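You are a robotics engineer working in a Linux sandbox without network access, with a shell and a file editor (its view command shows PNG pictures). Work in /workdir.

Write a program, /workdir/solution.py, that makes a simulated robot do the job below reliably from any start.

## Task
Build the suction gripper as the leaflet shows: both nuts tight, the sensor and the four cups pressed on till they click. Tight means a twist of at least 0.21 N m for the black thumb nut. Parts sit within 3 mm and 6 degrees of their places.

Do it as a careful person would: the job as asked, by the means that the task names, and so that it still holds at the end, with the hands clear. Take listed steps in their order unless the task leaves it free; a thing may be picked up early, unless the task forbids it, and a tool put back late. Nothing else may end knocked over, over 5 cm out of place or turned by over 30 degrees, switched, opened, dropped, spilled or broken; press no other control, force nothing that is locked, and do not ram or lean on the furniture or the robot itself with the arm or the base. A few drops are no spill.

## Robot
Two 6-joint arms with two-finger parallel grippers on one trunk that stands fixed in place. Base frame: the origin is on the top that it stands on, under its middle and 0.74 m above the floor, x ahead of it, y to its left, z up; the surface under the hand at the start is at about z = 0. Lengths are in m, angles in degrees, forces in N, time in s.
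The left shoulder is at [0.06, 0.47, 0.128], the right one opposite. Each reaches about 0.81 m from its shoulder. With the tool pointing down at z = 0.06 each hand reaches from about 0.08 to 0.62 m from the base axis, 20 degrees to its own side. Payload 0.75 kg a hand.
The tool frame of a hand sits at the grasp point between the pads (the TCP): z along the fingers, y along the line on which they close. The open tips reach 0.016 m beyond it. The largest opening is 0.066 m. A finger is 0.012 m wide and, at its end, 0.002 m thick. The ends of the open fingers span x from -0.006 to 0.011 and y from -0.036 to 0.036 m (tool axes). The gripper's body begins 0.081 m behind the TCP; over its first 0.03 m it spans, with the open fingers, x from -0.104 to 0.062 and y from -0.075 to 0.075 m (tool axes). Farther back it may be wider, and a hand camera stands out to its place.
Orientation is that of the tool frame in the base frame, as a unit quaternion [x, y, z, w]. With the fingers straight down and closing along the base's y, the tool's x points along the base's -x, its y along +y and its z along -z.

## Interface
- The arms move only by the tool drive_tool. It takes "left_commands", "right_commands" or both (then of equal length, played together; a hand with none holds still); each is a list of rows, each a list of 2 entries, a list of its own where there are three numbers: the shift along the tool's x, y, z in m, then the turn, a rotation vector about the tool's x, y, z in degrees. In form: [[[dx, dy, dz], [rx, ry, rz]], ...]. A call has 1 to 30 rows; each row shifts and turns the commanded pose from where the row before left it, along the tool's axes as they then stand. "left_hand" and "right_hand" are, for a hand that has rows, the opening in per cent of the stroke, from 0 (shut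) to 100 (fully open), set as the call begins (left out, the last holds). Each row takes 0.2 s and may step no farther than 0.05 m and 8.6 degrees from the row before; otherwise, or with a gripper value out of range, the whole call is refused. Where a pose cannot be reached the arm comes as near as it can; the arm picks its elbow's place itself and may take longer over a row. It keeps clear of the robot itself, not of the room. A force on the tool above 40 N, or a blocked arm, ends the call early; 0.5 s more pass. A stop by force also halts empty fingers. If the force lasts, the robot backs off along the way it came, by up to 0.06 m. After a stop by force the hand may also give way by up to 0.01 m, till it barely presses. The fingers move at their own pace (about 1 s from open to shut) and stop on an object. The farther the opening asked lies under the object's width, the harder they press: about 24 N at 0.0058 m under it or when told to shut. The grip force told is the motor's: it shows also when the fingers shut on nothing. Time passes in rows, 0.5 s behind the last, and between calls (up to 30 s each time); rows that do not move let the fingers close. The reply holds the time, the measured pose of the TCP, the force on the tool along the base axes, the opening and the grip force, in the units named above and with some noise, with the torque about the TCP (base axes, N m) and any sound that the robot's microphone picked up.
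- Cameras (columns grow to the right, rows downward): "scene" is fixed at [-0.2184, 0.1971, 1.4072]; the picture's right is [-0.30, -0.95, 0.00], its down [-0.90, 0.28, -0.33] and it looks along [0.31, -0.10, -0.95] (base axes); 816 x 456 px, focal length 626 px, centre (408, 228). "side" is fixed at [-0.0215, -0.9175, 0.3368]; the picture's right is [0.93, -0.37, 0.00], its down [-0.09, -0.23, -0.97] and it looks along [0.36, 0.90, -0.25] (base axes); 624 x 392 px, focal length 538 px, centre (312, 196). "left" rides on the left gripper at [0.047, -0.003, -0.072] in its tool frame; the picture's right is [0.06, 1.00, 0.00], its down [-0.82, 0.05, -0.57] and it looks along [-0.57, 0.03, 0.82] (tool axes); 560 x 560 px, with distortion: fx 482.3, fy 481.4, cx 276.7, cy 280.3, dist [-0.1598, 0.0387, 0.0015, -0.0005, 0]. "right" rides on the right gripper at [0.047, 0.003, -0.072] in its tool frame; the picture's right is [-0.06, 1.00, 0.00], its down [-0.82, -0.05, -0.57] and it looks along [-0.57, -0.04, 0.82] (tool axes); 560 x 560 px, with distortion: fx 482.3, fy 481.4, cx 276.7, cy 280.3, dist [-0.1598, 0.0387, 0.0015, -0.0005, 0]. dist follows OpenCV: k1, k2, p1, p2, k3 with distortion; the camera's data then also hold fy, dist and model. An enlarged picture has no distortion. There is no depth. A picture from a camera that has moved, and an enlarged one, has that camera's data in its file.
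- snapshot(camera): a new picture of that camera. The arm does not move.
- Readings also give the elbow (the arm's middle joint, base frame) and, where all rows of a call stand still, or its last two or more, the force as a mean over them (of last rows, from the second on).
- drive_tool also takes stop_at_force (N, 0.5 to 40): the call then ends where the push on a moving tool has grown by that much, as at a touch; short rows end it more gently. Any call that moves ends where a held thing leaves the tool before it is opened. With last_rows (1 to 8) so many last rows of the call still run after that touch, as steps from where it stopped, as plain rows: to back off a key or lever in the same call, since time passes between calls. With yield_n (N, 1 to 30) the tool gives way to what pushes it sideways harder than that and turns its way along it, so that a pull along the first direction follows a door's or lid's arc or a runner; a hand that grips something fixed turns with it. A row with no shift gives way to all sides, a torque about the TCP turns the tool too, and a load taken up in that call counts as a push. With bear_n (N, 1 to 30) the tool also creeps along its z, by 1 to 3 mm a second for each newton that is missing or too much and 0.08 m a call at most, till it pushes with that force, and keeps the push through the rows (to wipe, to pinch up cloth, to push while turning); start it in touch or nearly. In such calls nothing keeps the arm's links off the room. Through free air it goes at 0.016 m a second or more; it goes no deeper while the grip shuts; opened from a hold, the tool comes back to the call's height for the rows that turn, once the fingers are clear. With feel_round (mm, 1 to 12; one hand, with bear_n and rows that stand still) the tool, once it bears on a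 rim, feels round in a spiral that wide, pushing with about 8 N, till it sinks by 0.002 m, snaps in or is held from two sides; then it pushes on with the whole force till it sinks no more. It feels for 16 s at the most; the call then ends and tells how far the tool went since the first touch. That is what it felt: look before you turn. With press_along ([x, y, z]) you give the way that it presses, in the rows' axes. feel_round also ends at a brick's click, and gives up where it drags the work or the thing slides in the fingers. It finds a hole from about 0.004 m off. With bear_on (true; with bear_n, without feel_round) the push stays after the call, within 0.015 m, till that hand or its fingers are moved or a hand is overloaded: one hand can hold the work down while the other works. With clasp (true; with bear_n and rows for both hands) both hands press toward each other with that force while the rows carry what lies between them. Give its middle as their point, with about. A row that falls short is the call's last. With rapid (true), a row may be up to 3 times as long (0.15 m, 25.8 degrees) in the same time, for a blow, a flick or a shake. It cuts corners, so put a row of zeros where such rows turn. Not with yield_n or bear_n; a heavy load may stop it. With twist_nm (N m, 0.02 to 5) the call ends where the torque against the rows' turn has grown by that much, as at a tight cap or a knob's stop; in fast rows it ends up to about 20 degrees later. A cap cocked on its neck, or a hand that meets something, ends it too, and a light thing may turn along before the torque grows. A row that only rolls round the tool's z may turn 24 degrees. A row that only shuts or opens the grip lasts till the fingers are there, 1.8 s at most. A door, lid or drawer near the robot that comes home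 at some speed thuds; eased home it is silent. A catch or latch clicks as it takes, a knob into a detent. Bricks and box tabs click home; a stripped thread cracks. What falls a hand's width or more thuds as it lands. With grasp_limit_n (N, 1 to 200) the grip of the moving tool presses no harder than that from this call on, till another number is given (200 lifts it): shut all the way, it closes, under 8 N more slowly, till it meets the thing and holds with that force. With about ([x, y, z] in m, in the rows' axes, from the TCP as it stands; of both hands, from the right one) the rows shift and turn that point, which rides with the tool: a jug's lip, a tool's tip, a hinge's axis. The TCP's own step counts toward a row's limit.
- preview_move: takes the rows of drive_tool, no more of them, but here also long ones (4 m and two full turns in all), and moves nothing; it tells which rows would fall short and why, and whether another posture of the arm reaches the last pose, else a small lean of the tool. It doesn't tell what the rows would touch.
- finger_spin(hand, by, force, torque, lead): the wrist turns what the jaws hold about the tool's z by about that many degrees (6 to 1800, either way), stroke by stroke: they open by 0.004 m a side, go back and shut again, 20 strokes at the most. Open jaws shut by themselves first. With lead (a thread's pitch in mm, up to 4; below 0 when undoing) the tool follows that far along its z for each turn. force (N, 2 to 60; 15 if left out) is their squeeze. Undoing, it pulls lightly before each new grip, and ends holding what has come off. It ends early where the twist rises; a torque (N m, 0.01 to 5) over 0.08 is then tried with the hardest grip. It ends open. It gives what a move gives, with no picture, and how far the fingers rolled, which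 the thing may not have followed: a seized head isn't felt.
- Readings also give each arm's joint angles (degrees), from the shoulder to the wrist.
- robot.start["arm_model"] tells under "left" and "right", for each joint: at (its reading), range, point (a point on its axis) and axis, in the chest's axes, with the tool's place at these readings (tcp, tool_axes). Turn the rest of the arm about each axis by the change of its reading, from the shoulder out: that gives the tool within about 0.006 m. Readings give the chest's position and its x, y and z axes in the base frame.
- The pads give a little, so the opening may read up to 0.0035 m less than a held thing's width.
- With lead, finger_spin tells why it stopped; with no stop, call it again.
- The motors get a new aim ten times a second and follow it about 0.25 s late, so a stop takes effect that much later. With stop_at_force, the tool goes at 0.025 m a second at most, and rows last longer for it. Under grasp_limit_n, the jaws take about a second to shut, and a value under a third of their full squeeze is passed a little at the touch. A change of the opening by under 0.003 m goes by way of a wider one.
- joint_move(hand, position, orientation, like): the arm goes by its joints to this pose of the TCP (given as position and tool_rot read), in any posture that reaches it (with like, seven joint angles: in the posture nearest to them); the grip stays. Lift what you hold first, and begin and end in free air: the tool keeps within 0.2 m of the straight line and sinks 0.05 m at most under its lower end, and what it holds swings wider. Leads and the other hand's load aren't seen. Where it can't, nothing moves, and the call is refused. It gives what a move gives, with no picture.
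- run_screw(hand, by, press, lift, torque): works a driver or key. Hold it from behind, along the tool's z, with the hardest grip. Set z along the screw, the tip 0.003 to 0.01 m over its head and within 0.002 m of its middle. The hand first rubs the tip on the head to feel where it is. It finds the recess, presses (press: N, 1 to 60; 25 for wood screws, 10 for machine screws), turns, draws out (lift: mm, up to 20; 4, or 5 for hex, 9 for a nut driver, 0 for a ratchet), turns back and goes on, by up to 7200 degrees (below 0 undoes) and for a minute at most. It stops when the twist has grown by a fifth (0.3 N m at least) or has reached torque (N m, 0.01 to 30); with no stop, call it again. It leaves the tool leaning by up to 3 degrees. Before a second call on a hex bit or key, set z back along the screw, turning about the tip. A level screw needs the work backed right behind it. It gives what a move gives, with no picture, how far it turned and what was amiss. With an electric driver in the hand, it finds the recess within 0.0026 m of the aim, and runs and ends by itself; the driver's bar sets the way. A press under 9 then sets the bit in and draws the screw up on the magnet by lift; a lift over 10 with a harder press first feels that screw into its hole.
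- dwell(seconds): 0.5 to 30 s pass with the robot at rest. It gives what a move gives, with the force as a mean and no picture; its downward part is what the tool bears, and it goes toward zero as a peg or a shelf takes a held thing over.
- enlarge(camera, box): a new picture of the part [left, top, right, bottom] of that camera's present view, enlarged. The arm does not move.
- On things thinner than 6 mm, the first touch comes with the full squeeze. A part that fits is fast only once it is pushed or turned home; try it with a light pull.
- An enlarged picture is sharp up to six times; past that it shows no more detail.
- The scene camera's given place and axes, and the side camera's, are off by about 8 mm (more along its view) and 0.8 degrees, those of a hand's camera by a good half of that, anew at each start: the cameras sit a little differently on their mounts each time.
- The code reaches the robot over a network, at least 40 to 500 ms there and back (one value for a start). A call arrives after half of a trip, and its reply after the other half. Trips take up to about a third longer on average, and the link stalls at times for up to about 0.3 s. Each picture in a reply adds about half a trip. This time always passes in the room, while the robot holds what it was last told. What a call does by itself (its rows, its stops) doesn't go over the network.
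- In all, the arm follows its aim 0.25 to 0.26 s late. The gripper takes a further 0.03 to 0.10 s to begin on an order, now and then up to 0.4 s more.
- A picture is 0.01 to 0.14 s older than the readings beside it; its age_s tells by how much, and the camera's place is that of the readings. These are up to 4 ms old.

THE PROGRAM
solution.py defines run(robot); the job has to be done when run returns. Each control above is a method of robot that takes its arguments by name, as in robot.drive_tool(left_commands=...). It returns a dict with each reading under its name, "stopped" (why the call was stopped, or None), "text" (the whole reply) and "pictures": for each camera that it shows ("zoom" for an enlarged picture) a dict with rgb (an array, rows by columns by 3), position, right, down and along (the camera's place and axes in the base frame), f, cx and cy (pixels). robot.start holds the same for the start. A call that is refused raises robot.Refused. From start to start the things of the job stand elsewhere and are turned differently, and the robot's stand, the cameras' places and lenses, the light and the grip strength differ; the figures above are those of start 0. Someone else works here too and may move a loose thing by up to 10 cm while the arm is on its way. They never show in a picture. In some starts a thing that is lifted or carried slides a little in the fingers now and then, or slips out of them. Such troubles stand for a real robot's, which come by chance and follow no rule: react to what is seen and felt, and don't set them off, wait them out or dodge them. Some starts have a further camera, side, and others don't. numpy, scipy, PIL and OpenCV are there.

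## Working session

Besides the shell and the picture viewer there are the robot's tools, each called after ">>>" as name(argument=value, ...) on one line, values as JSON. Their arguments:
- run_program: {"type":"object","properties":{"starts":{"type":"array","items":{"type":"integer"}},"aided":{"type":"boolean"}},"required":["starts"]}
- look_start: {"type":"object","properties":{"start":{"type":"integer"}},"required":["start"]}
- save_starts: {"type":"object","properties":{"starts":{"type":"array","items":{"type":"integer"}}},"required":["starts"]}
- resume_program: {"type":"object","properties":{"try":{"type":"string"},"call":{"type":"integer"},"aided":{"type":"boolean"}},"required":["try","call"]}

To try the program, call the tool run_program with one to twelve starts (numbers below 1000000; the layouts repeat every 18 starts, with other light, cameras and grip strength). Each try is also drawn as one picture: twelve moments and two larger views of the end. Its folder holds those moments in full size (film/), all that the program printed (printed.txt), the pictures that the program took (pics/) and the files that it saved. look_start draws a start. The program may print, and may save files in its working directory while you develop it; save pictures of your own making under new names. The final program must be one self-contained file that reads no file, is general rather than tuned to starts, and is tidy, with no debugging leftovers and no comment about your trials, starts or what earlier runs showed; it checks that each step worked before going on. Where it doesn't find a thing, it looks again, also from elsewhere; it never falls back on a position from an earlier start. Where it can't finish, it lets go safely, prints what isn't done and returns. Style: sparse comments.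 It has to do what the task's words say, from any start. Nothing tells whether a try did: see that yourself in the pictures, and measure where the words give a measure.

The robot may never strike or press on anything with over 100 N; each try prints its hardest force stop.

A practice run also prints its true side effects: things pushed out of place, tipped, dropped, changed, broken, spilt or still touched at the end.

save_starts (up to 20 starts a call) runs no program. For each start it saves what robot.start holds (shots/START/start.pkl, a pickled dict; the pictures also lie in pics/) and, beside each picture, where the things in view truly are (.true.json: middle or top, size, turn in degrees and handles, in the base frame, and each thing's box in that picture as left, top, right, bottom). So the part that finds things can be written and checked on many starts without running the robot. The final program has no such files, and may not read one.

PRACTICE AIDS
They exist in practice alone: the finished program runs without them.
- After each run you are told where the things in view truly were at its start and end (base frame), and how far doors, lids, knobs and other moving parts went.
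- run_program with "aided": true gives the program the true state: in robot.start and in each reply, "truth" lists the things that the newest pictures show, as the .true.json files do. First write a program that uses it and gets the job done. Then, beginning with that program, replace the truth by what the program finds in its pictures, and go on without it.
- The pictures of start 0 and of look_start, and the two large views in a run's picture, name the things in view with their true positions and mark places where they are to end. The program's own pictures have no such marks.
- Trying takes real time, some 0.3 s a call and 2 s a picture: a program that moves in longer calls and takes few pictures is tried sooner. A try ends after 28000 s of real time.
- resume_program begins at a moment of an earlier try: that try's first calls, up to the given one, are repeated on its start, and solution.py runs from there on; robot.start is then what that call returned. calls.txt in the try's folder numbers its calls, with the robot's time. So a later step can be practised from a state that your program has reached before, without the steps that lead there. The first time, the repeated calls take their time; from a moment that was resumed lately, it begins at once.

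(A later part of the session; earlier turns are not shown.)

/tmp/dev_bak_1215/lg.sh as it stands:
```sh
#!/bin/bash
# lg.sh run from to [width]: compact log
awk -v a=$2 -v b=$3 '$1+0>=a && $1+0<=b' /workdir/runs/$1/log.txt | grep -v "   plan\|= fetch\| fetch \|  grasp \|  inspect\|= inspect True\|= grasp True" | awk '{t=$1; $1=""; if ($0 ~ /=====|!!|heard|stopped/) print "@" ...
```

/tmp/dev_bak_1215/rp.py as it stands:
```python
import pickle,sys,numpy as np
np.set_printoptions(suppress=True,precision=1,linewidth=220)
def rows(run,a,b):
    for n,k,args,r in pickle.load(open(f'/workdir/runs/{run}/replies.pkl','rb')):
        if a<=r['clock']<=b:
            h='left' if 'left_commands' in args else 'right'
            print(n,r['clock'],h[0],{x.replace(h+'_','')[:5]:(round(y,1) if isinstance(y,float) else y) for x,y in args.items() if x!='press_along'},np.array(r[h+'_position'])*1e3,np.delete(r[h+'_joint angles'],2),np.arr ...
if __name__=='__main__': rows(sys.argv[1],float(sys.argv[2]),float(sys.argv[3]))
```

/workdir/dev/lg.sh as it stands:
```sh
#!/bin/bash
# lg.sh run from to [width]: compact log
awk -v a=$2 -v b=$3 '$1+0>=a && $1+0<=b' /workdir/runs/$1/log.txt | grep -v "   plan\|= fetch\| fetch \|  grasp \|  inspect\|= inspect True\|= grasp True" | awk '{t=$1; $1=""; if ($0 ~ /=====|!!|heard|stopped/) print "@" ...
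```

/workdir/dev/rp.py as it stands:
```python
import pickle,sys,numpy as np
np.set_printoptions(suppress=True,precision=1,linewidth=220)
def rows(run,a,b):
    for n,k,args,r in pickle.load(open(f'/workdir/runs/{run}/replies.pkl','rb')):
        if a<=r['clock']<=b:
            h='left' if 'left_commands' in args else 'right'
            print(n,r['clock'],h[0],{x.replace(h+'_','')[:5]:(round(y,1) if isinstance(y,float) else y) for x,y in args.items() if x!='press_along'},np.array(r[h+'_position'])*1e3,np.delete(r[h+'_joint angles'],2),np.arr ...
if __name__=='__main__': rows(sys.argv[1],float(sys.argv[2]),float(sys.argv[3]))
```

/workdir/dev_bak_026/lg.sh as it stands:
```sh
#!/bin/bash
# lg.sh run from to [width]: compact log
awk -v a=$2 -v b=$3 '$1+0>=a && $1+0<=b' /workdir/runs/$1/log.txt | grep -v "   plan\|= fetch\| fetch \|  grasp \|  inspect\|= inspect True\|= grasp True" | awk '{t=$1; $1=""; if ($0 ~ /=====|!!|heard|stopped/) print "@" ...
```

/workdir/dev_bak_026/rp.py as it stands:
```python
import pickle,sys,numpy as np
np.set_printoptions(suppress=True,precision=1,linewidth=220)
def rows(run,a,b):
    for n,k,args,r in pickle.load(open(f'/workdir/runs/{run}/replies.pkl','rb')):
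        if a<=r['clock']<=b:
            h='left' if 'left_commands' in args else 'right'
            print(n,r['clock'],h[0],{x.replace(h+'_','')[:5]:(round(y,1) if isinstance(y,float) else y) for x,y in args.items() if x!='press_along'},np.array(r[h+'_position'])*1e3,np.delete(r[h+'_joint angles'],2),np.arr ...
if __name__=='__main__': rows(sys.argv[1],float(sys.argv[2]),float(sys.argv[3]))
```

>>> run_program(starts=[54,55,56,57,58,59,60,61,62,63,64,65])

```text
start 54: the program ran to its end; ended at 1620 s after 762 calls; force stops 0; side effects: none; picture: runs/028_start54/film.png
truly, at the start (base frame, m): gripper body middle [0.291, 0.017, 0.044], turned -5.0 degrees; blue cross arm middle [0.229, 0.131, 0.028], turned -89.0 degrees; blue cross arm middle [0.363, 0.213, 0.028], turned -86.0 degrees; stem spring middle [0.43, 0.412, 0.014], turned 62.0 degrees; stem spring middle [0.456, 0.326, 0.014], turned -109.0 degrees; stem spring middle [0.259, 0.279, 0.026], turned 18.0 degrees; stem spring middle [0.184, 0.314, 0.014], turned 28.0 degrees; black thumb nut middle [0.491, 0.257, 0.011], turned 106.0 degrees; black thumb nut middle [0.38, 0.431, 0.011], turned -101.0 degrees; green suction cup middle [0.305, -0.306, 0.031], turned -120.0 degrees; green suction cup middle [0.234, -0.39, 0.019], turned -124.0 degrees; green suction cup middle [0.408, -0.435, 0.019], turned -173.0 degrees; green suction cup middle [0.353, -0.231, 0.031], turned -77.0 degrees; sheet sensor middle [0.379, -0.119, 0.034], turned -78.0 degrees; leaflet middle [0.541, -0.052, 0.133], turned -89.0 degrees; spring board middle [0.324, 0.327, 0.012], turned -93.0 degrees
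truly, at the end (base frame, m): gripper body middle [0.291, 0.015, 0.044], turned -4.0 degrees; blue cross arm middle [0.221, 0.021, 0.088], turned 176.0 degrees; blue cross arm middle [0.361, 0.01, 0.087], turned -4.0 degrees; stem spring middle [0.216, -0.047, 0.09], turned -73.0 degrees; stem spring middle [0.225, 0.089, 0.09], turned 34.0 degrees; stem spring middle [0.366, 0.078, 0.09], turned 168.0 degrees; stem spring middle [0.356, -0.058, 0.09], turned 154.0 degrees; black thumb nut middle [0.221, 0.021, 0.087], turned 21.0 degrees; black thumb nut middle [0.361, 0.01, 0.087], turned 97.0 degrees; green suction cup middle [0.366, 0.078, 0.124], turned 74.0 degrees; green suction cup middle [0.216, -0.046, 0.124], turned 37.0 degrees; green suction cup middle [0.356, -0.058, 0.124], turned 59.0 degrees; green suction cup middle [0.226, 0.089, 0.124], turned 9.0 degrees; sheet sensor middle [0.291, 0.015, 0.096], turned -127.0 degrees; spring board middle [0.324, 0.327, 0.012], turned -93.0 degrees; cup board middle [0.323, -0.295, 0.013], turned -92.0 degrees
Done.
{'no free way for the left arm': 1, 'found14': 1, 'feel thumb nut': 1, 'feel sensor': 1, 'feel spring': 2, 'the body is not where it was': 1, 'feel cup': 3} cpu 397 192

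start 55: the program ran to its end; ended at 1725 s after 795 calls; force stops 0; side effects: none; picture: runs/028_start55/film.png
truly, at the start (base frame, m): gripper body middle [0.309, -0.051, 0.044], turned 139.0 degrees; blue cross arm middle [0.117, 0.187, 0.028], turned 180.0 degrees; blue cross arm middle [0.255, 0.177, 0.028], turned 82.0 degrees; stem spring middle [0.443, 0.126, 0.014], turned -177.0 degrees; stem spring middle [0.351, 0.379, 0.014], turned 103.0 degrees; stem spring middle [0.229, 0.393, 0.007], turned 179.0 degrees; stem spring middle [0.453, 0.229, 0.014], turned 94.0 degrees; black thumb nut middle [0.479, 0.336, 0.011], turned 53.0 degrees; black thumb nut middle [0.23, 0.423, 0.011], turned -64.0 degrees; green suction cup middle [0.237, -0.38, 0.019], turned 159.0 degrees; green suction cup middle [0.385, -0.408, 0.019], turned -100.0 degrees; green suction cup middle [0.166, -0.29, 0.019], turned -102.0 degrees; green suction cup middle [0.208, -0.22, 0.019], turned 84.0 degrees; sheet sensor middle [0.216, -0.325, 0.034], turned -144.0 degrees; cup board middle [0.33, -0.27, 0.013], turned -90.0 degrees; leaflet middle [0.564, -0.025, 0.133], turned -90.0 degrees
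truly, at the end (base frame, m): gripper body middle [0.312, -0.046, 0.044], turned 140.0 degrees; blue cross arm middle [0.365, -0.091, 0.088], turned -40.0 degrees; blue cross arm middle [0.258, -0.001, 0.088], turned -40.0 degrees; stem spring middle [0.409, -0.039, 0.09], turned 101.0 degrees; stem spring middle [0.321, -0.142, 0.09], turned -60.0 degrees; stem spring middle [0.301, 0.051, 0.09], turned -171.0 degrees; stem spring middle [0.214, -0.053, 0.09], turned 14.0 degrees; black thumb nut middle [0.365, -0.091, 0.087], turned 128.0 degrees; black thumb nut middle [0.259, -0.001, 0.087], turned 14.0 degrees; green suction cup middle [0.214, -0.053, 0.124], turned -47.0 degrees; green suction cup middle [0.321, -0.143, 0.124], turned -23.0 degrees; green suction cup middle [0.409, -0.039, 0.124], turned 66.0 degrees; green suction cup middle [0.302, 0.051, 0.124], turned 150.0 degrees; sheet sensor middle [0.312, -0.046, 0.096], turned -6.0 degrees; spring board middle [0.31, 0.308, 0.012], turned -91.0 degrees; cup board middle [0.33, -0.27, 0.013], turned -90.0 degrees
Done.
{'found13': 1, 'feel cross arm': 1, 'feel thumb nut': 1, 'feel spring': 4, 'feel cup': 1} cpu 403 211

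start 56: the program ran to its end; ended at 1966 s after 780 calls; force stops 0; side effects: none; picture: runs/028_start56/film.png
truly, at the start (base frame, m): gripper body middle [0.303, -0.018, 0.044], turned -92.0 degrees; blue cross arm middle [0.287, 0.137, 0.028], turned -99.0 degrees; blue cross arm middle [0.251, 0.198, 0.028], turned -91.0 degrees; stem spring middle [0.156, 0.146, 0.014], turned 29.0 degrees; stem spring middle [0.165, 0.317, 0.014], turned 144.0 degrees; stem spring middle [0.172, 0.35, 0.014], turned 73.0 degrees; stem spring middle [0.36, 0.398, 0.007], turned -13.0 degrees; black thumb nut middle [0.432, 0.289, 0.014], turned -87.0 degrees; black thumb nut middle [0.285, 0.354, 0.024], turned 165.0 degrees; green suction cup middle [0.271, -0.39, 0.019], turned -33.0 degrees; green suction cup middle [0.393, -0.281, 0.019], turned -123.0 degrees; green suction cup middle [0.352, -0.188, 0.019], turned 10.0 degrees; green suction cup middle [0.141, -0.144, 0.019], turned 150.0 degrees; sheet sensor middle [0.14, -0.299, 0.034], turned -13.0 degrees; cup board middle [0.278, -0.264, 0.013], turned -94.0 degrees; leaflet middle [0.507, -0.008, 0.133], turned -90.0 degrees
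truly, at the end (base frame, m): gripper body middle [0.304, -0.018, 0.044], turned -92.0 degrees; blue cross arm middle [0.306, 0.052, 0.088], turned -92.0 degrees; blue cross arm middle [0.303, -0.088, 0.088], turned 88.0 degrees; stem spring middle [0.371, -0.09, 0.09], turned -75.0 degrees; stem spring middle [0.234, -0.085, 0.09], turned -9.0 degrees; stem spring middle [0.373, 0.049, 0.09], turned -169.0 degrees; stem spring middle [0.237, 0.055, 0.09], turned -135.0 degrees; black thumb nut middle [0.307, 0.052, 0.087], turned 121.0 degrees; black thumb nut middle [0.302, -0.087, 0.087], turned -11.0 degrees; green suction cup middle [0.371, -0.09, 0.124], turned -96.0 degrees; green suction cup middle [0.238, 0.055, 0.124], turned 129.0 degrees; green suction cup middle [0.235, -0.085, 0.124], turned -83.0 degrees; green suction cup middle [0.374, 0.049, 0.124], turned 147.0 degrees; sheet sensor middle [0.304, -0.018, 0.096], turned -152.0 degrees; spring board middle [0.329, 0.324, 0.012], turned -103.0 degrees; cup board middle [0.278, -0.264, 0.013], turned -94.0 degrees
Done.
{'found14': 1, 'feel sensor': 1, 'feel spring': 1, 'feel cup': 3} cpu 377 215

start 57: the program ran to its end; ended at 2001 s after 825 calls; force stops 0; side effects: none; picture: runs/028_start57/film.png
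truly, at the start (base frame, m): gripper body middle [0.247, 0.03, 0.044], turned 148.0 degrees; blue cross arm middle [0.413, 0.015, 0.028], turned -3.0 degrees; blue cross arm middle [0.32, 0.205, 0.028], turned -91.0 degrees; stem spring middle [0.43, 0.427, 0.014], turned -80.0 degrees; stem spring middle [0.177, 0.193, 0.014], turned 53.0 degrees; stem spring middle [0.279, 0.428, 0.014], turned -158.0 degrees; stem spring middle [0.294, 0.319, 0.026], turned 58.0 degrees; black thumb nut middle [0.439, 0.229, 0.011], turned -150.0 degrees; black thumb nut middle [0.185, 0.267, 0.011], turned 125.0 degrees; green suction cup middle [0.474, -0.317, 0.019], turned -72.0 degrees; green suction cup middle [0.391, -0.17, 0.019], turned -14.0 degrees; green suction cup middle [0.335, -0.395, 0.019], turned -131.0 degrees; green suction cup middle [0.227, -0.344, 0.031], turned -103.0 degrees; sheet sensor middle [0.185, -0.241, 0.034], turned -40.0 degrees; spring board middle [0.366, 0.318, 0.012], turned -82.0 degrees; leaflet middle [0.554, -0.037, 0.133], turned -90.0 degrees
truly, at the end (base frame, m): gripper body middle [0.249, 0.033, 0.044], turned 151.0 degrees; blue cross arm middle [0.31, -0.002, 0.088], turned -30.0 degrees; blue cross arm middle [0.188, 0.067, 0.087], turned 150.0 degrees; stem spring middle [0.155, 0.008, 0.09], turned 131.0 degrees; stem spring middle [0.221, 0.127, 0.09], turned -114.0 degrees; stem spring middle [0.276, -0.061, 0.09], turned 7.0 degrees; stem spring middle [0.344, 0.057, 0.09], turned 156.0 degrees; black thumb nut middle [0.188, 0.067, 0.087], turned -178.0 degrees; black thumb nut middle [0.31, -0.002, 0.087], turned 11.0 degrees; green suction cup middle [0.222, 0.127, 0.124], turned 5.0 degrees; green suction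 cup middle [0.277, -0.061, 0.124], turned 141.0 degrees; green suction cup middle [0.344, 0.057, 0.124], turned -145.0 degrees; green suction cup middle [0.155, 0.008, 0.124], turned -176.0 degrees; sheet sensor middle [0.249, 0.033, 0.096], turned -137.0 degrees; spring board middle [0.366, 0.318, 0.012], turned -82.0 degrees; cup board middle [0.319, -0.297, 0.013], turned -93.0 degrees
Done.
{'found12': 1, 'feel thumb nut': 1, 'feel spring': 1, 'the body is not where it was': 1, 'feel cup': 2} cpu 575 202

start 58: the program ran to its end; ended at 1672 s after 756 calls; force stops 0; side effects: none; picture: runs/028_start58/film.png
truly, at the start (base frame, m): gripper body middle [0.268, -0.017, 0.044], turned 90.0 degrees; blue cross arm middle [0.044, 0.114, 0.028], turned 78.0 degrees; blue cross arm middle [0.196, 0.222, 0.028], turned -122.0 degrees; stem spring middle [0.257, 0.42, 0.026], turned -56.0 degrees; stem spring middle [0.314, 0.447, 0.014], turned 95.0 degrees; stem spring middle [0.216, 0.34, 0.026], turned -113.0 degrees; stem spring middle [0.318, 0.155, 0.014], turned 179.0 degrees; black thumb nut middle [0.414, 0.379, 0.011], turned 150.0 degrees; black thumb nut middle [0.37, 0.472, 0.011], turned -115.0 degrees; green suction cup middle [0.137, -0.029, 0.019], turned 113.0 degrees; green suction cup middle [0.292, -0.181, 0.031], turned 18.0 degrees; green suction cup middle [0.158, -0.102, 0.019], turned 87.0 degrees; green suction cup middle [0.374, -0.164, 0.031], turned 39.0 degrees; sheet sensor middle [0.314, -0.313, 0.034], turned -87.0 degrees; leaflet middle [0.518, -0.002, 0.133], turned -91.0 degrees; cup board middle [0.28, -0.22, 0.013], turned -90.0 degrees
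truly, at the end (base frame, m): gripper body middle [0.268, -0.019, 0.044], turned 89.0 degrees; blue cross arm middle [0.27, 0.051, 0.088], turned -91.0 degrees; blue cross arm middle [0.266, -0.089, 0.088], turned 88.0 degrees; stem spring middle [0.197, -0.088, 0.09], turned 111.0 degrees; stem spring middle [0.333, -0.091, 0.09], turned -174.0 degrees; stem spring middle [0.337, 0.05, 0.09], turned -9.0 degrees; stem spring middle [0.202, 0.054, 0.09], turned -26.0 degrees; black thumb nut middle [0.269, 0.051, 0.087], turned 18.0 degrees; black thumb nut middle [0.266, -0.089, 0.087], turned -27.0 degrees; green suction cup middle [0.202, 0.053, 0.124], turned 127.0 degrees; green suction cup middle [0.334, -0.091, 0.124], turned -57.0 degrees; green suction cup middle [0.198, -0.087, 0.124], turned -36.0 degrees; green suction cup middle [0.338, 0.05, 0.124], turned 10.0 degrees; sheet sensor middle [0.268, -0.019, 0.096], turned -148.0 degrees; spring board middle [0.277, 0.365, 0.012], turned -92.0 degrees; cup board middle [0.28, -0.22, 0.013], turned -90.0 degrees
Done.
{'found13': 1, 'feel thumb nut': 1, 'feel spring': 1, 'feel cup': 1} cpu 442 193

start 59: the program ran to its end; ended at 1586 s after 751 calls; force stops 0; side effects: none; picture: runs/028_start59/film.png
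truly, at the start (base frame, m): gripper body middle [0.275, 0.075, 0.044], turned -90.0 degrees; blue cross arm middle [0.059, 0.196, 0.028], turned 85.0 degrees; blue cross arm middle [0.389, 0.103, 0.028], turned 170.0 degrees; stem spring middle [0.382, 0.281, 0.014], turned -135.0 degrees; stem spring middle [0.295, 0.48, 0.014], turned 30.0 degrees; stem spring middle [0.309, 0.321, 0.014], turned -83.0 degrees; stem spring middle [0.472, 0.335, 0.014], turned -11.0 degrees; black thumb nut middle [0.351, 0.36, 0.023], turned -176.0 degrees; black thumb nut middle [0.177, 0.36, 0.011], turned 58.0 degrees; green suction cup middle [0.302, -0.239, 0.019], turned 154.0 degrees; green suction cup middle [0.161, -0.02, 0.019], turned 129.0 degrees; green suction cup middle [0.158, -0.184, 0.031], turned 126.0 degrees; green suction cup middle [0.227, -0.295, 0.019], turned -164.0 degrees; sheet sensor middle [0.238, -0.179, 0.046], turned -113.0 degrees; cup board middle [0.242, -0.163, 0.013], turned -81.0 degrees; leaflet middle [0.545, 0.071, 0.133], turned -92.0 degrees
truly, at the end (base frame, m): gripper body middle [0.276, 0.076, 0.044], turned -89.0 degrees; blue cross arm middle [0.277, 0.006, 0.088], turned 91.0 degrees; blue cross arm middle [0.275, 0.146, 0.087], turned 90.0 degrees; stem spring middle [0.344, 0.147, 0.09], turned 157.0 degrees; stem spring middle [0.209, 0.006, 0.09], turned 157.0 degrees; stem spring middle [0.345, 0.007, 0.09], turned -9.0 degrees; black thumb nut middle [0.277, 0.006, 0.087], turned -133.0 degrees; black thumb nut middle [0.275, 0.146, 0.087], turned 38.0 degrees; green suction cup middle [0.345, 0.007, 0.124], turned 80.0 degrees; green suction cup middle [0.343, 0.146, 0.124], turned 130.0 degrees; green suction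 cup middle [0.207, 0.145, 0.124], turned -144.0 degrees; green suction cup middle [0.209, 0.005, 0.124], turned -24.0 degrees; sheet sensor middle [0.276, 0.076, 0.096], turned 7.0 degrees; spring board middle [0.309, 0.407, 0.012], turned -89.0 degrees; cup board middle [0.242, -0.163, 0.013], turned -81.0 degrees
Done.
{'found14': 1, 'the left arm did not arrive': 1, 'feel thumb nut': 1, 'feel spring': 1, 'feel cup': 1} cpu 307 190

start 60: the program ran to its end; ended at 1558 s after 693 calls; force stops 0; side effects: none; picture: runs/028_start60/film.png
truly, at the start (base frame, m): gripper body middle [0.257, 0.071, 0.044], turned -87.0 degrees; blue cross arm middle [0.317, 0.251, 0.028], turned -86.0 degrees; blue cross arm middle [0.322, 0.317, 0.028], turned -86.0 degrees; stem spring middle [0.434, 0.272, 0.014], turned -102.0 degrees; stem spring middle [0.279, 0.199, 0.014], turned 165.0 degrees; stem spring middle [0.494, 0.398, 0.014], turned -138.0 degrees; stem spring middle [0.394, 0.071, 0.014], turned 100.0 degrees; black thumb nut middle [0.192, 0.323, 0.011], turned 83.0 degrees; black thumb nut middle [0.168, 0.253, 0.011], turned 51.0 degrees; green suction cup middle [0.186, -0.123, 0.019], turned -85.0 degrees; green suction cup middle [0.395, -0.017, 0.019], turned -82.0 degrees; green suction cup middle [0.394, -0.137, 0.031], turned -17.0 degrees; green suction cup middle [0.164, -0.252, 0.019], turned -51.0 degrees; sheet sensor middle [0.264, -0.176, 0.046], turned 113.0 degrees; cup board middle [0.29, -0.192, 0.013], turned -95.0 degrees; leaflet middle [0.564, 0.075, 0.133], turned -90.0 degrees
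truly, at the end (base frame, m): gripper body middle [0.257, 0.069, 0.044], turned -87.0 degrees; blue cross arm middle [0.261, 0.0, 0.087], turned 93.0 degrees; blue cross arm middle [0.253, 0.139, 0.088], turned -87.0 degrees; stem spring middle [0.193, -0.004, 0.09], turned 175.0 degrees; stem spring middle [0.329, 0.003, 0.09], turned -142.0 degrees; stem spring middle [0.185, 0.136, 0.09], turned 158.0 degrees; stem spring middle [0.32, 0.141, 0.09], turned 69.0 degrees; black thumb nut middle [0.253, 0.139, 0.087], turned 97.0 degrees; black thumb nut middle [0.261, -0.001, 0.087], turned 133.0 degrees; green suction cup middle [0.185, 0.136, 0.124], turned -83.0 degrees; green suction cup middle [0.32, 0.142, 0.124], turned -108.0 degrees; green suction cup middle [0.193, -0.004, 0.124], turned 18.0 degrees; green suction cup middle [0.329, 0.003, 0.124], turned 73.0 degrees; sheet sensor middle [0.257, 0.069, 0.096], turned 28.0 degrees; spring board middle [0.325, 0.41, 0.012], turned -90.0 degrees; cup board middle [0.29, -0.192, 0.013], turned -95.0 degrees
Done.
{'found13': 1, 'feel spring': 2, 'feel cup': 3} cpu 306 194

start 61: the program ran to its end; ended at 1984 s after 845 calls; force stops 0; side effects: none; picture: runs/028_start61/film.png
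truly, at the start (base frame, m): gripper body middle [0.307, 0.001, 0.044], turned 80.0 degrees; blue cross arm middle [0.376, 0.187, 0.028], turned -103.0 degrees; blue cross arm middle [0.394, 0.256, 0.028], turned -91.0 degrees; stem spring middle [0.531, 0.277, 0.014], turned -2.0 degrees; stem spring middle [0.252, 0.234, 0.014], turned -68.0 degrees; stem spring middle [0.459, 0.433, 0.014], turned 72.0 degrees; stem spring middle [0.45, 0.124, 0.014], turned -165.0 degrees; black thumb nut middle [0.252, 0.443, 0.011], turned -168.0 degrees; black thumb nut middle [0.516, 0.359, 0.011], turned 177.0 degrees; green suction cup middle [0.179, -0.157, 0.019], turned 7.0 degrees; green suction cup middle [0.235, -0.352, 0.019], turned -75.0 degrees; green suction cup middle [0.198, -0.219, 0.031], turned -59.0 degrees; green suction cup middle [0.168, -0.302, 0.019], turned -152.0 degrees; sheet sensor middle [0.255, -0.15, 0.046], turned -73.0 degrees; cup board middle [0.294, -0.211, 0.013], turned -89.0 degrees; leaflet middle [0.592, 0.039, 0.133], turned -90.0 degrees
truly, at the end (base frame, m): gripper body middle [0.315, -0.004, 0.044], turned 72.0 degrees; blue cross arm middle [0.294, -0.072, 0.088], turned 72.0 degrees; blue cross arm middle [0.337, 0.061, 0.088], turned -108.0 degrees; stem spring middle [0.273, 0.083, 0.09], turned -23.0 degrees; stem spring middle [0.229, -0.05, 0.09], turned 141.0 degrees; stem spring middle [0.359, -0.093, 0.09], turned -116.0 degrees; stem spring middle [0.401, 0.04, 0.09], turned -161.0 degrees; black thumb nut middle [0.293, -0.071, 0.087], turned -41.0 degrees; black thumb nut middle [0.336, 0.062, 0.087], turned -179.0 degrees; green suction cup middle [0.402, 0.041, 0.124], turned 3.0 degrees; green suction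 cup middle [0.229, -0.051, 0.124], turned -93.0 degrees; green suction cup middle [0.272, 0.082, 0.124], turned 14.0 degrees; green suction cup middle [0.359, -0.092, 0.124], turned -35.0 degrees; sheet sensor middle [0.315, -0.004, 0.096], turned 26.0 degrees; spring board middle [0.375, 0.36, 0.012], turned -90.0 degrees; cup board middle [0.294, -0.211, 0.013], turned -89.0 degrees
Done.
{'found13': 1, 'feel cross arm': 2, 'feel spring': 5, 'feel cup': 3} cpu 553 190

start 62: the program ran to its end; ended at 1678 s after 764 calls; force stops 0; side effects: none; picture: runs/028_start62/film.png
truly, at the start (base frame, m): gripper body middle [0.263, -0.091, 0.044], turned -1.0 degrees; blue cross arm middle [0.333, 0.154, 0.028], turned 93.0 degrees; blue cross arm middle [0.146, 0.122, 0.028], turned 166.0 degrees; stem spring middle [0.25, 0.072, 0.014], turned -121.0 degrees; stem spring middle [0.216, 0.064, 0.014], turned -12.0 degrees; stem spring middle [0.438, 0.347, 0.014], turned -97.0 degrees; stem spring middle [0.455, 0.403, 0.014], turned -29.0 degrees; black thumb nut middle [0.242, 0.429, 0.011], turned -23.0 degrees; black thumb nut middle [0.379, 0.216, 0.011], turned 27.0 degrees; green suction cup middle [0.341, 0.059, 0.019], turned -101.0 degrees; green suction cup middle [0.472, -0.314, 0.019], turned 48.0 degrees; green suction cup middle [0.421, 0.021, 0.019], turned 57.0 degrees; green suction cup middle [0.131, -0.313, 0.019], turned -79.0 degrees; sheet sensor middle [0.396, -0.368, 0.034], turned -69.0 degrees; leaflet middle [0.563, -0.027, 0.133], turned -90.0 degrees; cup board middle [0.245, -0.292, 0.013], turned -64.0 degrees
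truly, at the end (base frame, m): gripper body middle [0.265, -0.086, 0.044], turned 0.0 degrees; blue cross arm middle [0.195, -0.086, 0.088], turned 0.0 degrees; blue cross arm middle [0.335, -0.086, 0.088], turned 180.0 degrees; stem spring middle [0.334, -0.154, 0.09], turned 162.0 degrees; stem spring middle [0.195, -0.018, 0.09], turned 126.0 degrees; stem spring middle [0.335, -0.017, 0.09], turned -41.0 degrees; stem spring middle [0.196, -0.154, 0.09], turned -177.0 degrees; black thumb nut middle [0.335, -0.086, 0.087], turned 37.0 degrees; black thumb nut middle [0.195, -0.086, 0.087], turned -66.0 degrees; green suction cup middle [0.195, -0.018, 0.124], turned -131.0 degrees; green suction cup middle [0.195, -0.154, 0.124], turned 3.0 degrees; green suction cup middle [0.335, -0.018, 0.124], turned 41.0 degrees; green suction cup middle [0.335, -0.154, 0.124], turned 56.0 degrees; sheet sensor middle [0.265, -0.086, 0.096], turned -129.0 degrees; spring board middle [0.325, 0.31, 0.012], turned -90.0 degrees; cup board middle [0.245, -0.292, 0.013], turned -64.0 degrees
Done.
{'found13': 1, 'feel spring': 2, 'feel cup': 1} cpu 342 202

start 63: the program ran to its end; ended at 1518 s after 714 calls; force stops 0; side effects: none; picture: runs/028_start63/film.png
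truly, at the start (base frame, m): gripper body middle [0.194, 0.01, 0.044], turned 149.0 degrees; blue cross arm middle [0.16, 0.153, 0.028], turned 90.0 degrees; blue cross arm middle [0.457, 0.377, 0.028], turned 165.0 degrees; stem spring middle [0.202, 0.393, 0.026], turned 136.0 degrees; stem spring middle [0.251, 0.209, 0.014], turned 153.0 degrees; stem spring middle [0.174, 0.209, 0.014], turned 104.0 degrees; stem spring middle [0.079, 0.34, 0.014], turned 96.0 degrees; black thumb nut middle [0.291, 0.438, 0.011], turned 171.0 degrees; black thumb nut middle [0.242, 0.261, 0.011], turned -157.0 degrees; green suction cup middle [0.101, -0.169, 0.019], turned -56.0 degrees; green suction cup middle [0.241, -0.244, 0.031], turned -8.0 degrees; green suction cup middle [0.328, -0.14, 0.019], turned -70.0 degrees; green suction cup middle [0.276, -0.33, 0.019], turned 116.0 degrees; sheet sensor middle [0.327, -0.195, 0.046], turned 96.0 degrees; leaflet middle [0.464, 0.025, 0.133], turned -90.0 degrees; cup board middle [0.23, -0.22, 0.013], turned -90.0 degrees
truly, at the end (base frame, m): gripper body middle [0.195, 0.013, 0.044], turned 150.0 degrees; blue cross arm middle [0.134, 0.049, 0.088], turned 150.0 degrees; blue cross arm middle [0.256, -0.022, 0.088], turned 150.0 degrees; stem spring middle [0.289, 0.037, 0.09], turned -159.0 degrees; stem spring middle [0.222, -0.081, 0.09], turned -10.0 degrees; stem spring middle [0.1, -0.009, 0.09], turned 175.0 degrees; stem spring middle [0.169, 0.108, 0.09], turned -23.0 degrees; black thumb nut middle [0.134, 0.048, 0.087], turned 153.0 degrees; black thumb nut middle [0.255, -0.022, 0.087], turned 107.0 degrees; green suction cup middle [0.168, 0.108, 0.124], turned -116.0 degrees; green suction cup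 middle [0.1, -0.009, 0.124], turned -25.0 degrees; green suction cup middle [0.29, 0.037, 0.124], turned -99.0 degrees; green suction cup middle [0.222, -0.081, 0.124], turned 41.0 degrees; sheet sensor middle [0.195, 0.013, 0.096], turned 17.0 degrees; spring board middle [0.225, 0.36, 0.012], turned -90.0 degrees; cup board middle [0.23, -0.22, 0.013], turned -90.0 degrees
Done.
{'found13': 1, 'it has slipped out': 1, 'feel spring': 2, 'feel cup': 1} cpu 324 193

start 64: the program ran to its end; ended at 2387 s after 963 calls; force stops 0; side effects: none; picture: runs/028_start64/film.png
truly, at the start (base frame, m): gripper body middle [0.377, 0.02, 0.044], turned -102.0 degrees; blue cross arm middle [0.376, 0.192, 0.028], turned -98.0 degrees; blue cross arm middle [0.24, 0.5, 0.028], turned -75.0 degrees; stem spring middle [0.448, 0.479, 0.014], turned -75.0 degrees; stem spring middle [0.213, 0.324, 0.014], turned -100.0 degrees; stem spring middle [0.522, 0.261, 0.014], turned 28.0 degrees; stem spring middle [0.336, 0.286, 0.014], turned 123.0 degrees; black thumb nut middle [0.517, 0.413, 0.011], turned -124.0 degrees; black thumb nut middle [0.286, 0.259, 0.011], turned -58.0 degrees; green suction cup middle [0.23, -0.165, 0.019], turned 138.0 degrees; green suction cup middle [0.376, -0.215, 0.031], turned -135.0 degrees; green suction cup middle [0.369, -0.088, 0.019], turned 122.0 degrees; green suction cup middle [0.522, -0.259, 0.019], turned -89.0 degrees; sheet sensor middle [0.399, -0.338, 0.034], turned 4.0 degrees; spring board middle [0.375, 0.36, 0.012], turned -90.0 degrees; cup board middle [0.38, -0.22, 0.013], turned -90.0 degrees
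truly, at the end (base frame, m): gripper body middle [0.376, 0.021, 0.044], turned -102.0 degrees; blue cross arm middle [0.361, -0.048, 0.088], turned 78.0 degrees; blue cross arm middle [0.392, 0.089, 0.088], turned 78.0 degrees; stem spring middle [0.294, -0.033, 0.09], turned 145.0 degrees; stem spring middle [0.427, -0.061, 0.09], turned 85.0 degrees; stem spring middle [0.458, 0.076, 0.09], turned 25.0 degrees; stem spring middle [0.326, 0.105, 0.09], turned -10.0 degrees; black thumb nut middle [0.362, -0.047, 0.087], turned -137.0 degrees; black thumb nut middle [0.391, 0.09, 0.087], turned -142.0 degrees; green suction cup middle [0.325, 0.104, 0.124], turned -10.0 degrees; green suction cup middle [0.458, 0.075, 0.124], turned 106.0 degrees; green suction cup middle [0.428, -0.062, 0.124], turned 65.0 degrees; green suction cup middle [0.295, -0.033, 0.124], turned 21.0 degrees; sheet sensor middle [0.376, 0.021, 0.096], turned -55.0 degrees; spring board middle [0.375, 0.36, 0.012], turned -90.0 degrees; cup board middle [0.38, -0.22, 0.013], turned -90.0 degrees
Done.
{'found12': 1, 'feel spring': 3, 'it has shifted in the fingers': 1, 'feel cup': 3, 'the body is not where it was': 1, 'no free way for the right arm': 1} cpu 429 201

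start 65: the program ran to its end; ended at 1466 s after 754 calls; force stops 0; side effects: none; picture: runs/028_start65/film.png
truly, at the start (base frame, m): gripper body middle [0.215, -0.054, 0.044], turned -131.0 degrees; blue cross arm middle [0.399, 0.115, 0.028], turned -97.0 degrees; blue cross arm middle [0.361, 0.21, 0.028], turned -99.0 degrees; stem spring middle [0.29, 0.39, 0.014], turned -173.0 degrees; stem spring middle [0.503, 0.324, 0.014], turned 60.0 degrees; stem spring middle [0.473, 0.042, 0.014], turned -65.0 degrees; stem spring middle [0.329, 0.413, 0.014], turned -95.0 degrees; black thumb nut middle [0.515, 0.392, 0.011], turned 48.0 degrees; black thumb nut middle [0.222, 0.111, 0.011], turned -89.0 degrees; green suction cup middle [0.464, -0.055, 0.019], turned -44.0 degrees; green suction cup middle [0.476, -0.361, 0.019], turned 31.0 degrees; green suction cup middle [0.37, -0.377, 0.019], turned -34.0 degrees; green suction cup middle [0.392, 0.03, 0.019], turned 19.0 degrees; sheet sensor middle [0.311, -0.322, 0.046], turned -142.0 degrees; spring board middle [0.375, 0.31, 0.012], turned -90.0 degrees; leaflet middle [0.609, -0.009, 0.133], turned -90.0 degrees
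truly, at the end (base frame, m): gripper body middle [0.215, -0.053, 0.044], turned -131.0 degrees; blue cross arm middle [0.261, 0.0, 0.088], turned -131.0 degrees; blue cross arm middle [0.17, -0.107, 0.088], turned 49.0 degrees; stem spring middle [0.118, -0.063, 0.09], turned -49.0 degrees; stem spring middle [0.313, -0.044, 0.09], turned 151.0 degrees; stem spring middle [0.209, 0.044, 0.09], turned -170.0 degrees; stem spring middle [0.221, -0.151, 0.09], turned 13.0 degrees; black thumb nut middle [0.169, -0.106, 0.087], turned 96.0 degrees; black thumb nut middle [0.261, 0.0, 0.087], turned 16.0 degrees; green suction cup middle [0.312, -0.045, 0.124], turned 36.0 degrees; green suction cup middle [0.118, -0.062, 0.124], turned -175.0 degrees; green suction cup middle [0.221, -0.151, 0.124], turned 120.0 degrees; green suction cup middle [0.209, 0.044, 0.124], turned 8.0 degrees; sheet sensor middle [0.215, -0.053, 0.096], turned 3.0 degrees; spring board middle [0.375, 0.31, 0.012], turned -90.0 degrees; cup board middle [0.391, -0.263, 0.013], turned -89.0 degrees
Done.
{'found13': 1, 'feel cross arm': 1, 'feel spring': 4, 'feel cup': 2} cpu 306 195
```

```bash
cd /workdir/dev; grep '!!' /workdir/runs/028_*/log.txt | cut -c19-190
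```

```text
start54/log.txt: 117.0      !! travel Trouble('no free way for the left arm') ['travel:1551', 'route:1199']
start54/log.txt:1159.6    !! fit Trouble('the body is not where it was') ['fit:1960']
start57/log.txt:1587.5    !! fit Trouble('the body is not where it was') ['fit:1960']
start59/log.txt: 301.6     !! travel Trouble('the left arm did not arrive') ['travel:1557']
start63/log.txt: 332.0      !! grasp Trouble('it has slipped out') ['grasp:1900', 'check_hold:1916']
start64/log.txt:1831.0     !! sight Trouble('it has shifted in the fingers') ['sight:1945', 'check_hold:1918']
start64/log.txt:1972.7    !! fit Trouble('the body is not where it was') ['fit:1960']
start64/log.txt:2233.6      !! travel Trouble('no free way for the right arm') ['travel:1551', 'route:1199']
```

View /workdir/runs/028_start63/film.png

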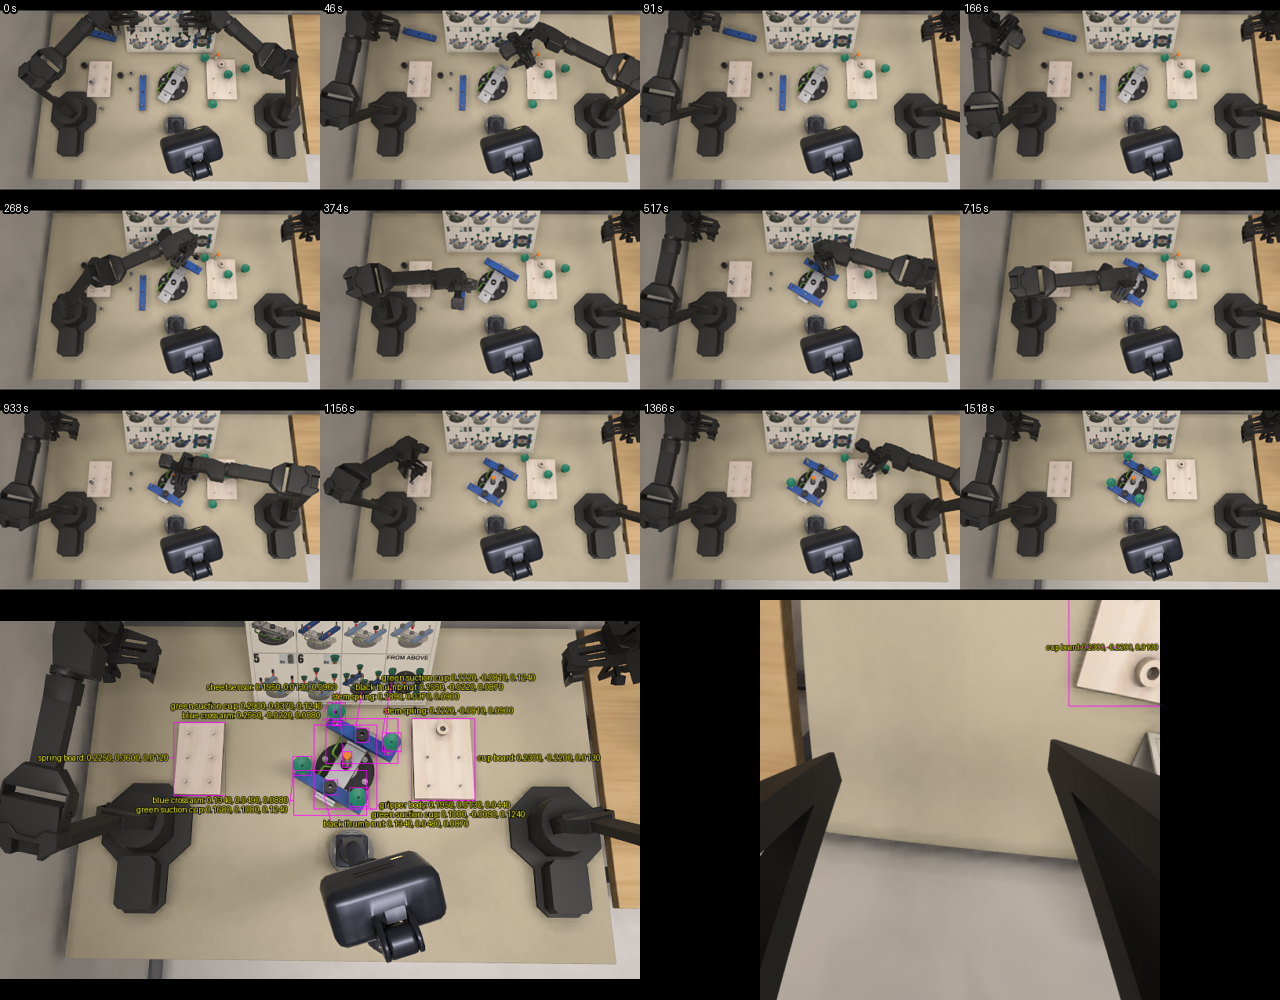

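```bash
cd /workdir/dev; ./lg.sh 028_start63 300 380 1500; python3 rp.py 028_start63 320 333 | cut -c1-150; echo; ./lg.sh 028_start59 270 330 1500;  python3 rp.py 028_start59 288 305 | cut -c1-220; ./lg.sh 028_start54 1130 1230 1500; ./lg.sh 028_start57 1560 1600 900; ./lg.sh 028_start64 1780 2300 2600
```

```text
@300.6 ===== seat:cross arm[70. 0.] call 103; = plan (cross arm@[161. 152. 27.] l0, <left grip 0 cost 0.2 tilt 0 at [165. 152. 23.] l0>, None) 1s; = plan (cross arm@[161. 152. 27.] l0, <left grip 0 cost 0.1 tilt 0 at [165. 152. 23.] l0>, None) 1s;@332.0 !! grasp Trouble('it has slipped out') ['grasp:1900', 'check_hold:1916']; recover;@333.4 stop 1 : the held thing left the tool; the comman; find_body; ob M(0.62,1065,0); search cross arm; = search (cross arm@[163. 156. 27.] l0) 9s; = plan (cross arm@[163. 156. 27.] l0, <left grip 0 cost 0.2 tilt 0 at [159. 156. 23.] l0>, None) 1s; = plan (cross arm@[163. 156. 27.] l0, <left grip 0 cost 0.2 tilt 0 at [159. 156. 23.] l0>, None) 1s;

110 320.6 l {'comma': 3} [165.6 155.6  50.9] [ 71.6   4.3 120.8  -0.3  53.8  68.7] [ 1. -8. -1.] 45.6  
111 322.5 l {'comma': 5} [165.2 155.5  43.7] [ 71.6   5.5 120.8  -0.2  53.2  68.7] [-1.  4.  0.] 45.6  
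112 323.5 l {'comma': 1} [165.3 155.4  43.6] [ 71.6   5.5 120.8  -0.2  53.2  68.7] [-1.  2.  2.] 45.6  
113 324.4 l {'comma': 1} [165.5 154.6  41.9] [ 71.6   5.8 120.8  -0.2  52.9  68.7] [-0.  1.  3.] 45.6  
114 326.6 l {'comma': 7} [165.4 154.   24.6] [ 71.7   8.8 120.8  -0.2  51.3  69. ] [-0.  0.  3.] 45.6  
115 327.6 l {'comma': 1} [165.2 154.4  23.1] [ 71.7   9.  120.8  -0.2  51.2  69. ] [ 0. -0.  2.] 45.6  
116 329.0 l {'comma': 3, 'grasp': 200, 'hand': 0.0} [165.2 154.6  22.8] [ 71.7   9.1 120.8  -0.2  51.2  68.9] [ 1. -4. -0.] 29.6  
117 332.0 l {'comma': 11} [165.8 155.4  65.8] [ 71.6   1.6 120.8  -0.2  54.5  69.4] [ 2. -4. -3.] 0.0  

 = plan (cross arm@[384. 97. 28.] l0, <left grip 0 cost 0.1 tilt 0 at [384. 93. 24.] l0>, None) 1s; ih M(0.70,188,0,) [-0.5 0.1 0.9 -0.1 -0.3 -0.1]; held 29.6 [-0.9 0.1 -0.2 -0.1 -0.6 -0.1]; fit left seat:cross arm[-70. 0.];@301.6 stop 8 : the held thing left the tool; the comman;@301.6 !! travel Trouble('the left arm did not arrive') ['travel:1557']; recover; find_body; ob M(0.62,833,1); = plan (cross arm@[54. 197. 27.] l1, <left grip 0 cost 0.3 tilt 1 at [59. 197. 23.] l1>, None) 1s; = plan (cross arm@[54. 195. 27.] l0, <left grip 0 cost 0.3 tilt 0 at [58. 194. 24.] l0>, None) 1s; ih M(0.71,191,0,) [-0.9 0.1 0.7 -0. -0.3 -0.1]; held 29.6 [-0.8 0.1 -0. -0. -0.2 -0.1]; fit left seat:cross arm[-70. 0.];

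104 288.9 l {'comma': 1} [389.4 100.4  44.2] [ 48.5  32.2  78.6  -0.6  68.  -50.8] [-2.  3.  2.] 46.0  
105 289.8 l {'comma': 1} [389.3 100.6  43.4] [ 48.5  32.2  78.6  -0.6  68.  -50.8] [-2.  2.  3.] 46.0  
106 292.0 l {'comma': 7} [389.  100.6  24.3] [ 48.5  34.5  78.6  -0.6  66.9 -50.8] [-2.  3.  2.] 46.0  
107 292.9 l {'comma': 1} [389.  100.9  21.7] [ 48.5  34.7  78.6  -0.6  66.9 -50.8] [-4.  5.  1.] 46.0  
108 294.3 l {'comma': 3, 'grasp': 200, 'hand': 0.0} [388.8 101.   21.6] [ 48.5  34.8  78.6  -0.7  67.  -50.9] [-2.  3. -0.] 29.6  
109 297.2 l {'comma': 11} [387.6 103.5  51.6] [ 48.6  31.4  78.5  -1.1  69.4 -50.9] [ 4. -4. -6.] 29.6  
111 299.4 r {'hand': 'left', 'posit': [0.39022197834669003, 0.10103409267140415, 0.06475074401459649], 'orien': [0.7650605163031188, 0.643552813664506, 0.009563742567919378, 0.020753728498696174], 'like': [48.59102322619
112 301.6 l {'comma': 25} [382.9  95.  128.9] [ 49.6  28.4  68.3  -0.7  82.9 -55.8] [ 5. -5.  3.] 0.0  stopped in row 8 (left hand): the held thing left the tool; the commanded pose is now the 
113 302.5 l {'comma': 1} [382.9  95.2 128.7] [ 49.5  28.4  68.3  -0.7  82.9 -55.7] [ 4. -4.  3.] 0.0  
114 303.6 r {'comma': 1, 'hand': 96.8} [ 296.8 -421.1  289.6] [ 11.7 -21.1  99.5  -0.1 101.6  -0.2] [-1.  1. -2.] 63.9  
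115 304.7 r {'hand': 'left', 'posit': [0.38371120501027317, 0.09438370315977315, 0.14212641026306166], 'orien': [0.7947401657888605, 0.606639938884947, 0.0070383178001592285, 0.018069740288835488], 'like': [49.5236724974
 = plan (cup@[303. -307. 30.] l0, <right grip 30 cost 0.3 tilt 30 at [303. -307. 57.] l0>, None) 1s; ih M(0.61,204,0,) [-0.4 0. -0.9 -0.2 0. 0.1]; held 37.8 [0.6 0. -0.3 -0.2 0.2 0.1]; fit right seat:cup[-69. -68.]; ih M(0.55,203,0,) [0.1 -0. -0.1 -0. 0. 0.]; ob M(0.00,0,0,False);@1159.6 !! fit Trouble('the body is not where it was') ['fit:1960']; recover; set_aside right; put <right grip 30 cost 0.2 tilt 30 at [175. -150. 46.] l0>; ih M(0.52,204,0,) [0.2 -0. -0.1 0. 0.2 -0.]; find_body; ob M(0.58,1161,2); = plan (cup@[175. -150. 18.] l0, <left grip 30 cost 0.4 tilt 30 at [175. -149. 45.] l0>, None) 4s; = plan (cup@[174. -149. 19.] l0, <left grip 30 cost 0.4 tilt 30 at [174. -149. 45.] l0>, None) 2s; ih M(0.59,231,4,) [-0.6 -2. -0.3 2.6 0.3 -1.6]; held 37.8 [0.6 -2. 0.3 2.6 0.3 -1.6]; fit left seat:cup[-69. -68.];

 ih M(0.55,218,0,) [-0.2 -0.3 -0.4 0.4 -0.1 -0.2]; held 37.9 [-1.1 -0.3 -0.6 0.4 0.4 -0.2]; fit right seat:cup[71. -69.]; ih M(0.54,218,0,) [0.1 -0. -0. -0. 0.1 -0.]; ob M(0.00,0,0,False);@1587.5 !! fit Trouble('the body is not where it was') ['fit:1960']; recover; set_aside right; put <right grip 30 cost 0.2 tilt 31 at [151. -125. 44.] l0>; ih M(0.60,216,0,) [0.2 0. -0. -0. -0.1 0.];

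 ob M(0.51,965,1); measure M(0.56,141,2,) [1.1 0.1 0.5 -0.5 0. 0.];
@1789.9 ===== seat:cup[70. 67.] call 744; = plan (cup@[229. -167. 18.] l0, <left grip 30 cost 0.6 tilt 30 at [229. -167. 45.] l0>, None) 2s; = plan (cup@[225. -165. 18.] l0, <left grip 30 cost 0.6 tilt 30 at [225. -165. 44.] l0>, None) 1s; ih M(0.62,197,13,) [0.3 6.9 -0.8 -8.6 -0.7 5.2]; held 36.4 [-0.4 6.9 -0.9 -8.6 0.2 5.1]; fit left seat:cup[70. 67.]; in hand False M(0.51,185,20,) [0. 0. 0. 0. 0. 0.];@1831.0 !! sight Trouble('it has shifted in the fingers') ['sight:1945', 'check_hold:1918']; recover; set_aside left; put <left grip 30 cost 0.5 tilt 32 at [100. 124. 45.] l0>; in hand False M(0.60,185,20,) [0. 0. 0. 0. 0. 0.]; find_body; ob M(0.59,1147,2); = plan (cup@[100. 125. 18.] l0, <left grip 10 cost 0.1 tilt 10 at [98. 126. 45.] l0>, None) 4s; = plan (cup@[99. 123. 18.] l0, <left grip 10 cost 0.1 tilt 10 at [101. 124. 45.] l0>, None) 2s; ih M(0.57,136,0,) [-0.7 -0.1 -0.4 0.2 -0.1 -0.]; held 36.9 [-0.2 -0.1 -1.1 0.2 0.1 -0.]; fit left seat:cup[70. 67.]; ih M(0.56,136,0,) [0.1 0. -0.1 -0. 0.1 0.]; ob M(0.53,343,2); sk [0.7 -0.2 13.7] l2.9; se [0.7 -0.2 13.7] l2.9; ih M(0.48,136,0,) [0. 0. 0. 0. 0. -0.]; ob M(0.50,321,0); sk [0.8 -0.8 3.] l1.8; se [0.3 0.4 3.2] l1.6; sk [0.8 -0.8 -0.6] l1.5;@1924.2 heard snap;@1924.2 stop 3 : sank; feel_round [0.4 -0.6 -10.] l1.2;
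@1931.9 ===== seat:cup[70. -69.] call 802; = plan (cup@[374. -218. 30.] l0, <right grip 40 cost 0.4 tilt 40 at [375. -220. 57.] l0>, None) 2s; = plan (cup@[372. -217. 31.] l0, <right grip 40 cost 0.4 tilt 40 at [371. -216. 57.] l0>, None) 1s; ih M(0.54,240,1,) [-1.2 0.2 -0.6 -0.4 -0.3 0.3]; held 37.7 [0.6 0.2 -0.1 -0.4 -0.1 0.3]; fit right seat:cup[70. -69.]; ih M(0.54,239,0,) [0.2 0. -0.1 -0.1 0.1 0.1]; ob M(0.00,0,0,False);@1972.7 !! fit Trouble('the body is not where it was') ['fit:1960']; recover; set_aside right; put <right grip 40 cost 0.4 tilt 40 at [151. -100. 46.] l0>; ih M(0.59,239,0,) [0.2 -0. -0. 0. -0.1 -0.]; find_body; ob M(0.57,1145,1); = plan (cup@[150. -100. 18.] l0, <left grip 20 cost 0.2 tilt 20 at [150. -101. 45.] l0>, None) 2s; = plan (cup@[150. -97. 18.] l0, <left grip 20 cost 0.2 tilt 20 at [150. -98. 45.] l0>, None) 2s; ih M(0.60,168,0,) [-0.1 -0.1 -0.5 0.1 0.1 -0.]; held 38.0 [-0.7 -0.1 0.9 0.1 -0.3 -0.]; fit left seat:cup[70. -69.]; ih M(0.53,168,0,) [0.1 -0. -0.1 0.1 0. -0.]; ob M(0.54,255,0); sk [0.6 0.9 14.] l2.4; se [0.6 0.9 14.] l2.4; ih M(0.53,168,0,) [-0. 0. -0. -0. 0. 0.]; ob M(0.50,255,1); sk [0.1 -1.1 4.4] l1.8; se [-0.5 -0.5 4.3] l1.7; sk [0.2 -0.3 -5.] l1.0;@2076.4 heard snap; sk [-0. -0.8 -9.4] l0.6;
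@2082.7 ===== seat:cup[-71. 68.] call 864; = plan (cup@[518. -262. 19.] l1, <right grip 10 cost 0.1 tilt 11 at [520. -262. 45.] l1>, None) 2s; = plan (cup@[518. -262. 19.] l0, <right grip 10 cost 0.1 tilt 10 at [520. -262. 46.] l0>, None) 1s; ih M(0.61,143,7,) [-0.5 5.2 -2.7 -7.3 0.1 1.3]; held 36.4 [-0.4 5.2 -2.1 -7.3 0.2 1.3]; fit right seat:cup[-71. 68.]; ih M(0.40,146,14,) [0.6 -1.3 -0. 3.4 1.6 -0.8]; ob M(0.50,412,1); sk [-0.2 -1.3 15.] l2.5; se [-0.2 -1.3 15.] l2.5; ih M(0.43,146,14,) [0. -0. -0.1 0.2 -0.1 0.]; ob M(0.47,369,1); sk [-0.7 0. 2.8] l1.6; se [0.1 0.4 4.5] l1.9; sk [1.6 0.6 -0.7] l1.5;@2139.9 heard snap;@2139.9 stop 3 : sank; feel_round [1.1 0.5 -9.4] l1.1;
@2147.3 ===== seat:cup[-70. -68.] call 893; = plan (cup@[451. -453. 18.] l180, <right grip 130 cost 0.6 tilt 50 at [454. -465. 36.] l180>, <right grip 130 cost 1.2 tilt 57 at [171. -125. 22.] l73 way 1.0>) 23s; = plan (cup@[451. -451. 18.] l180, <right grip 130 cost 0.6 tilt 50 at [454. -463. 37.] l180>, <right grip 130 cost 1.2 tilt 57 at [171. -125. 22.] l73 way 1.0>) 24s; ih M(0.57,141,0,) [0.3 -0. -0.8 0.3 -0.1 0.4]; held 15.9 [-0.6 -0. -0.7 0.3 0.2 0.4]; put <right grip 130 cost 1.2 tilt 57 at [171. -125. 22.] l73>;@2233.6 !! travel Trouble('no free way for the right arm') ['travel:1551', 'route:1199']; recover; set_aside right; put <right grip 130 cost 1.4 tilt 57 at [500. -471. 21.] l73>; ih M(0.57,144,1,) [-0.1 -0. 0.2 -0.4 4.5 -0.4]; find_body; ob M(0.58,1078,1); = plan (cup@[500. -450. 15.] l73, <right grip 40 cost 0.3 tilt 33 at [500. -425. 25.] l73>, None) 2s;
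```

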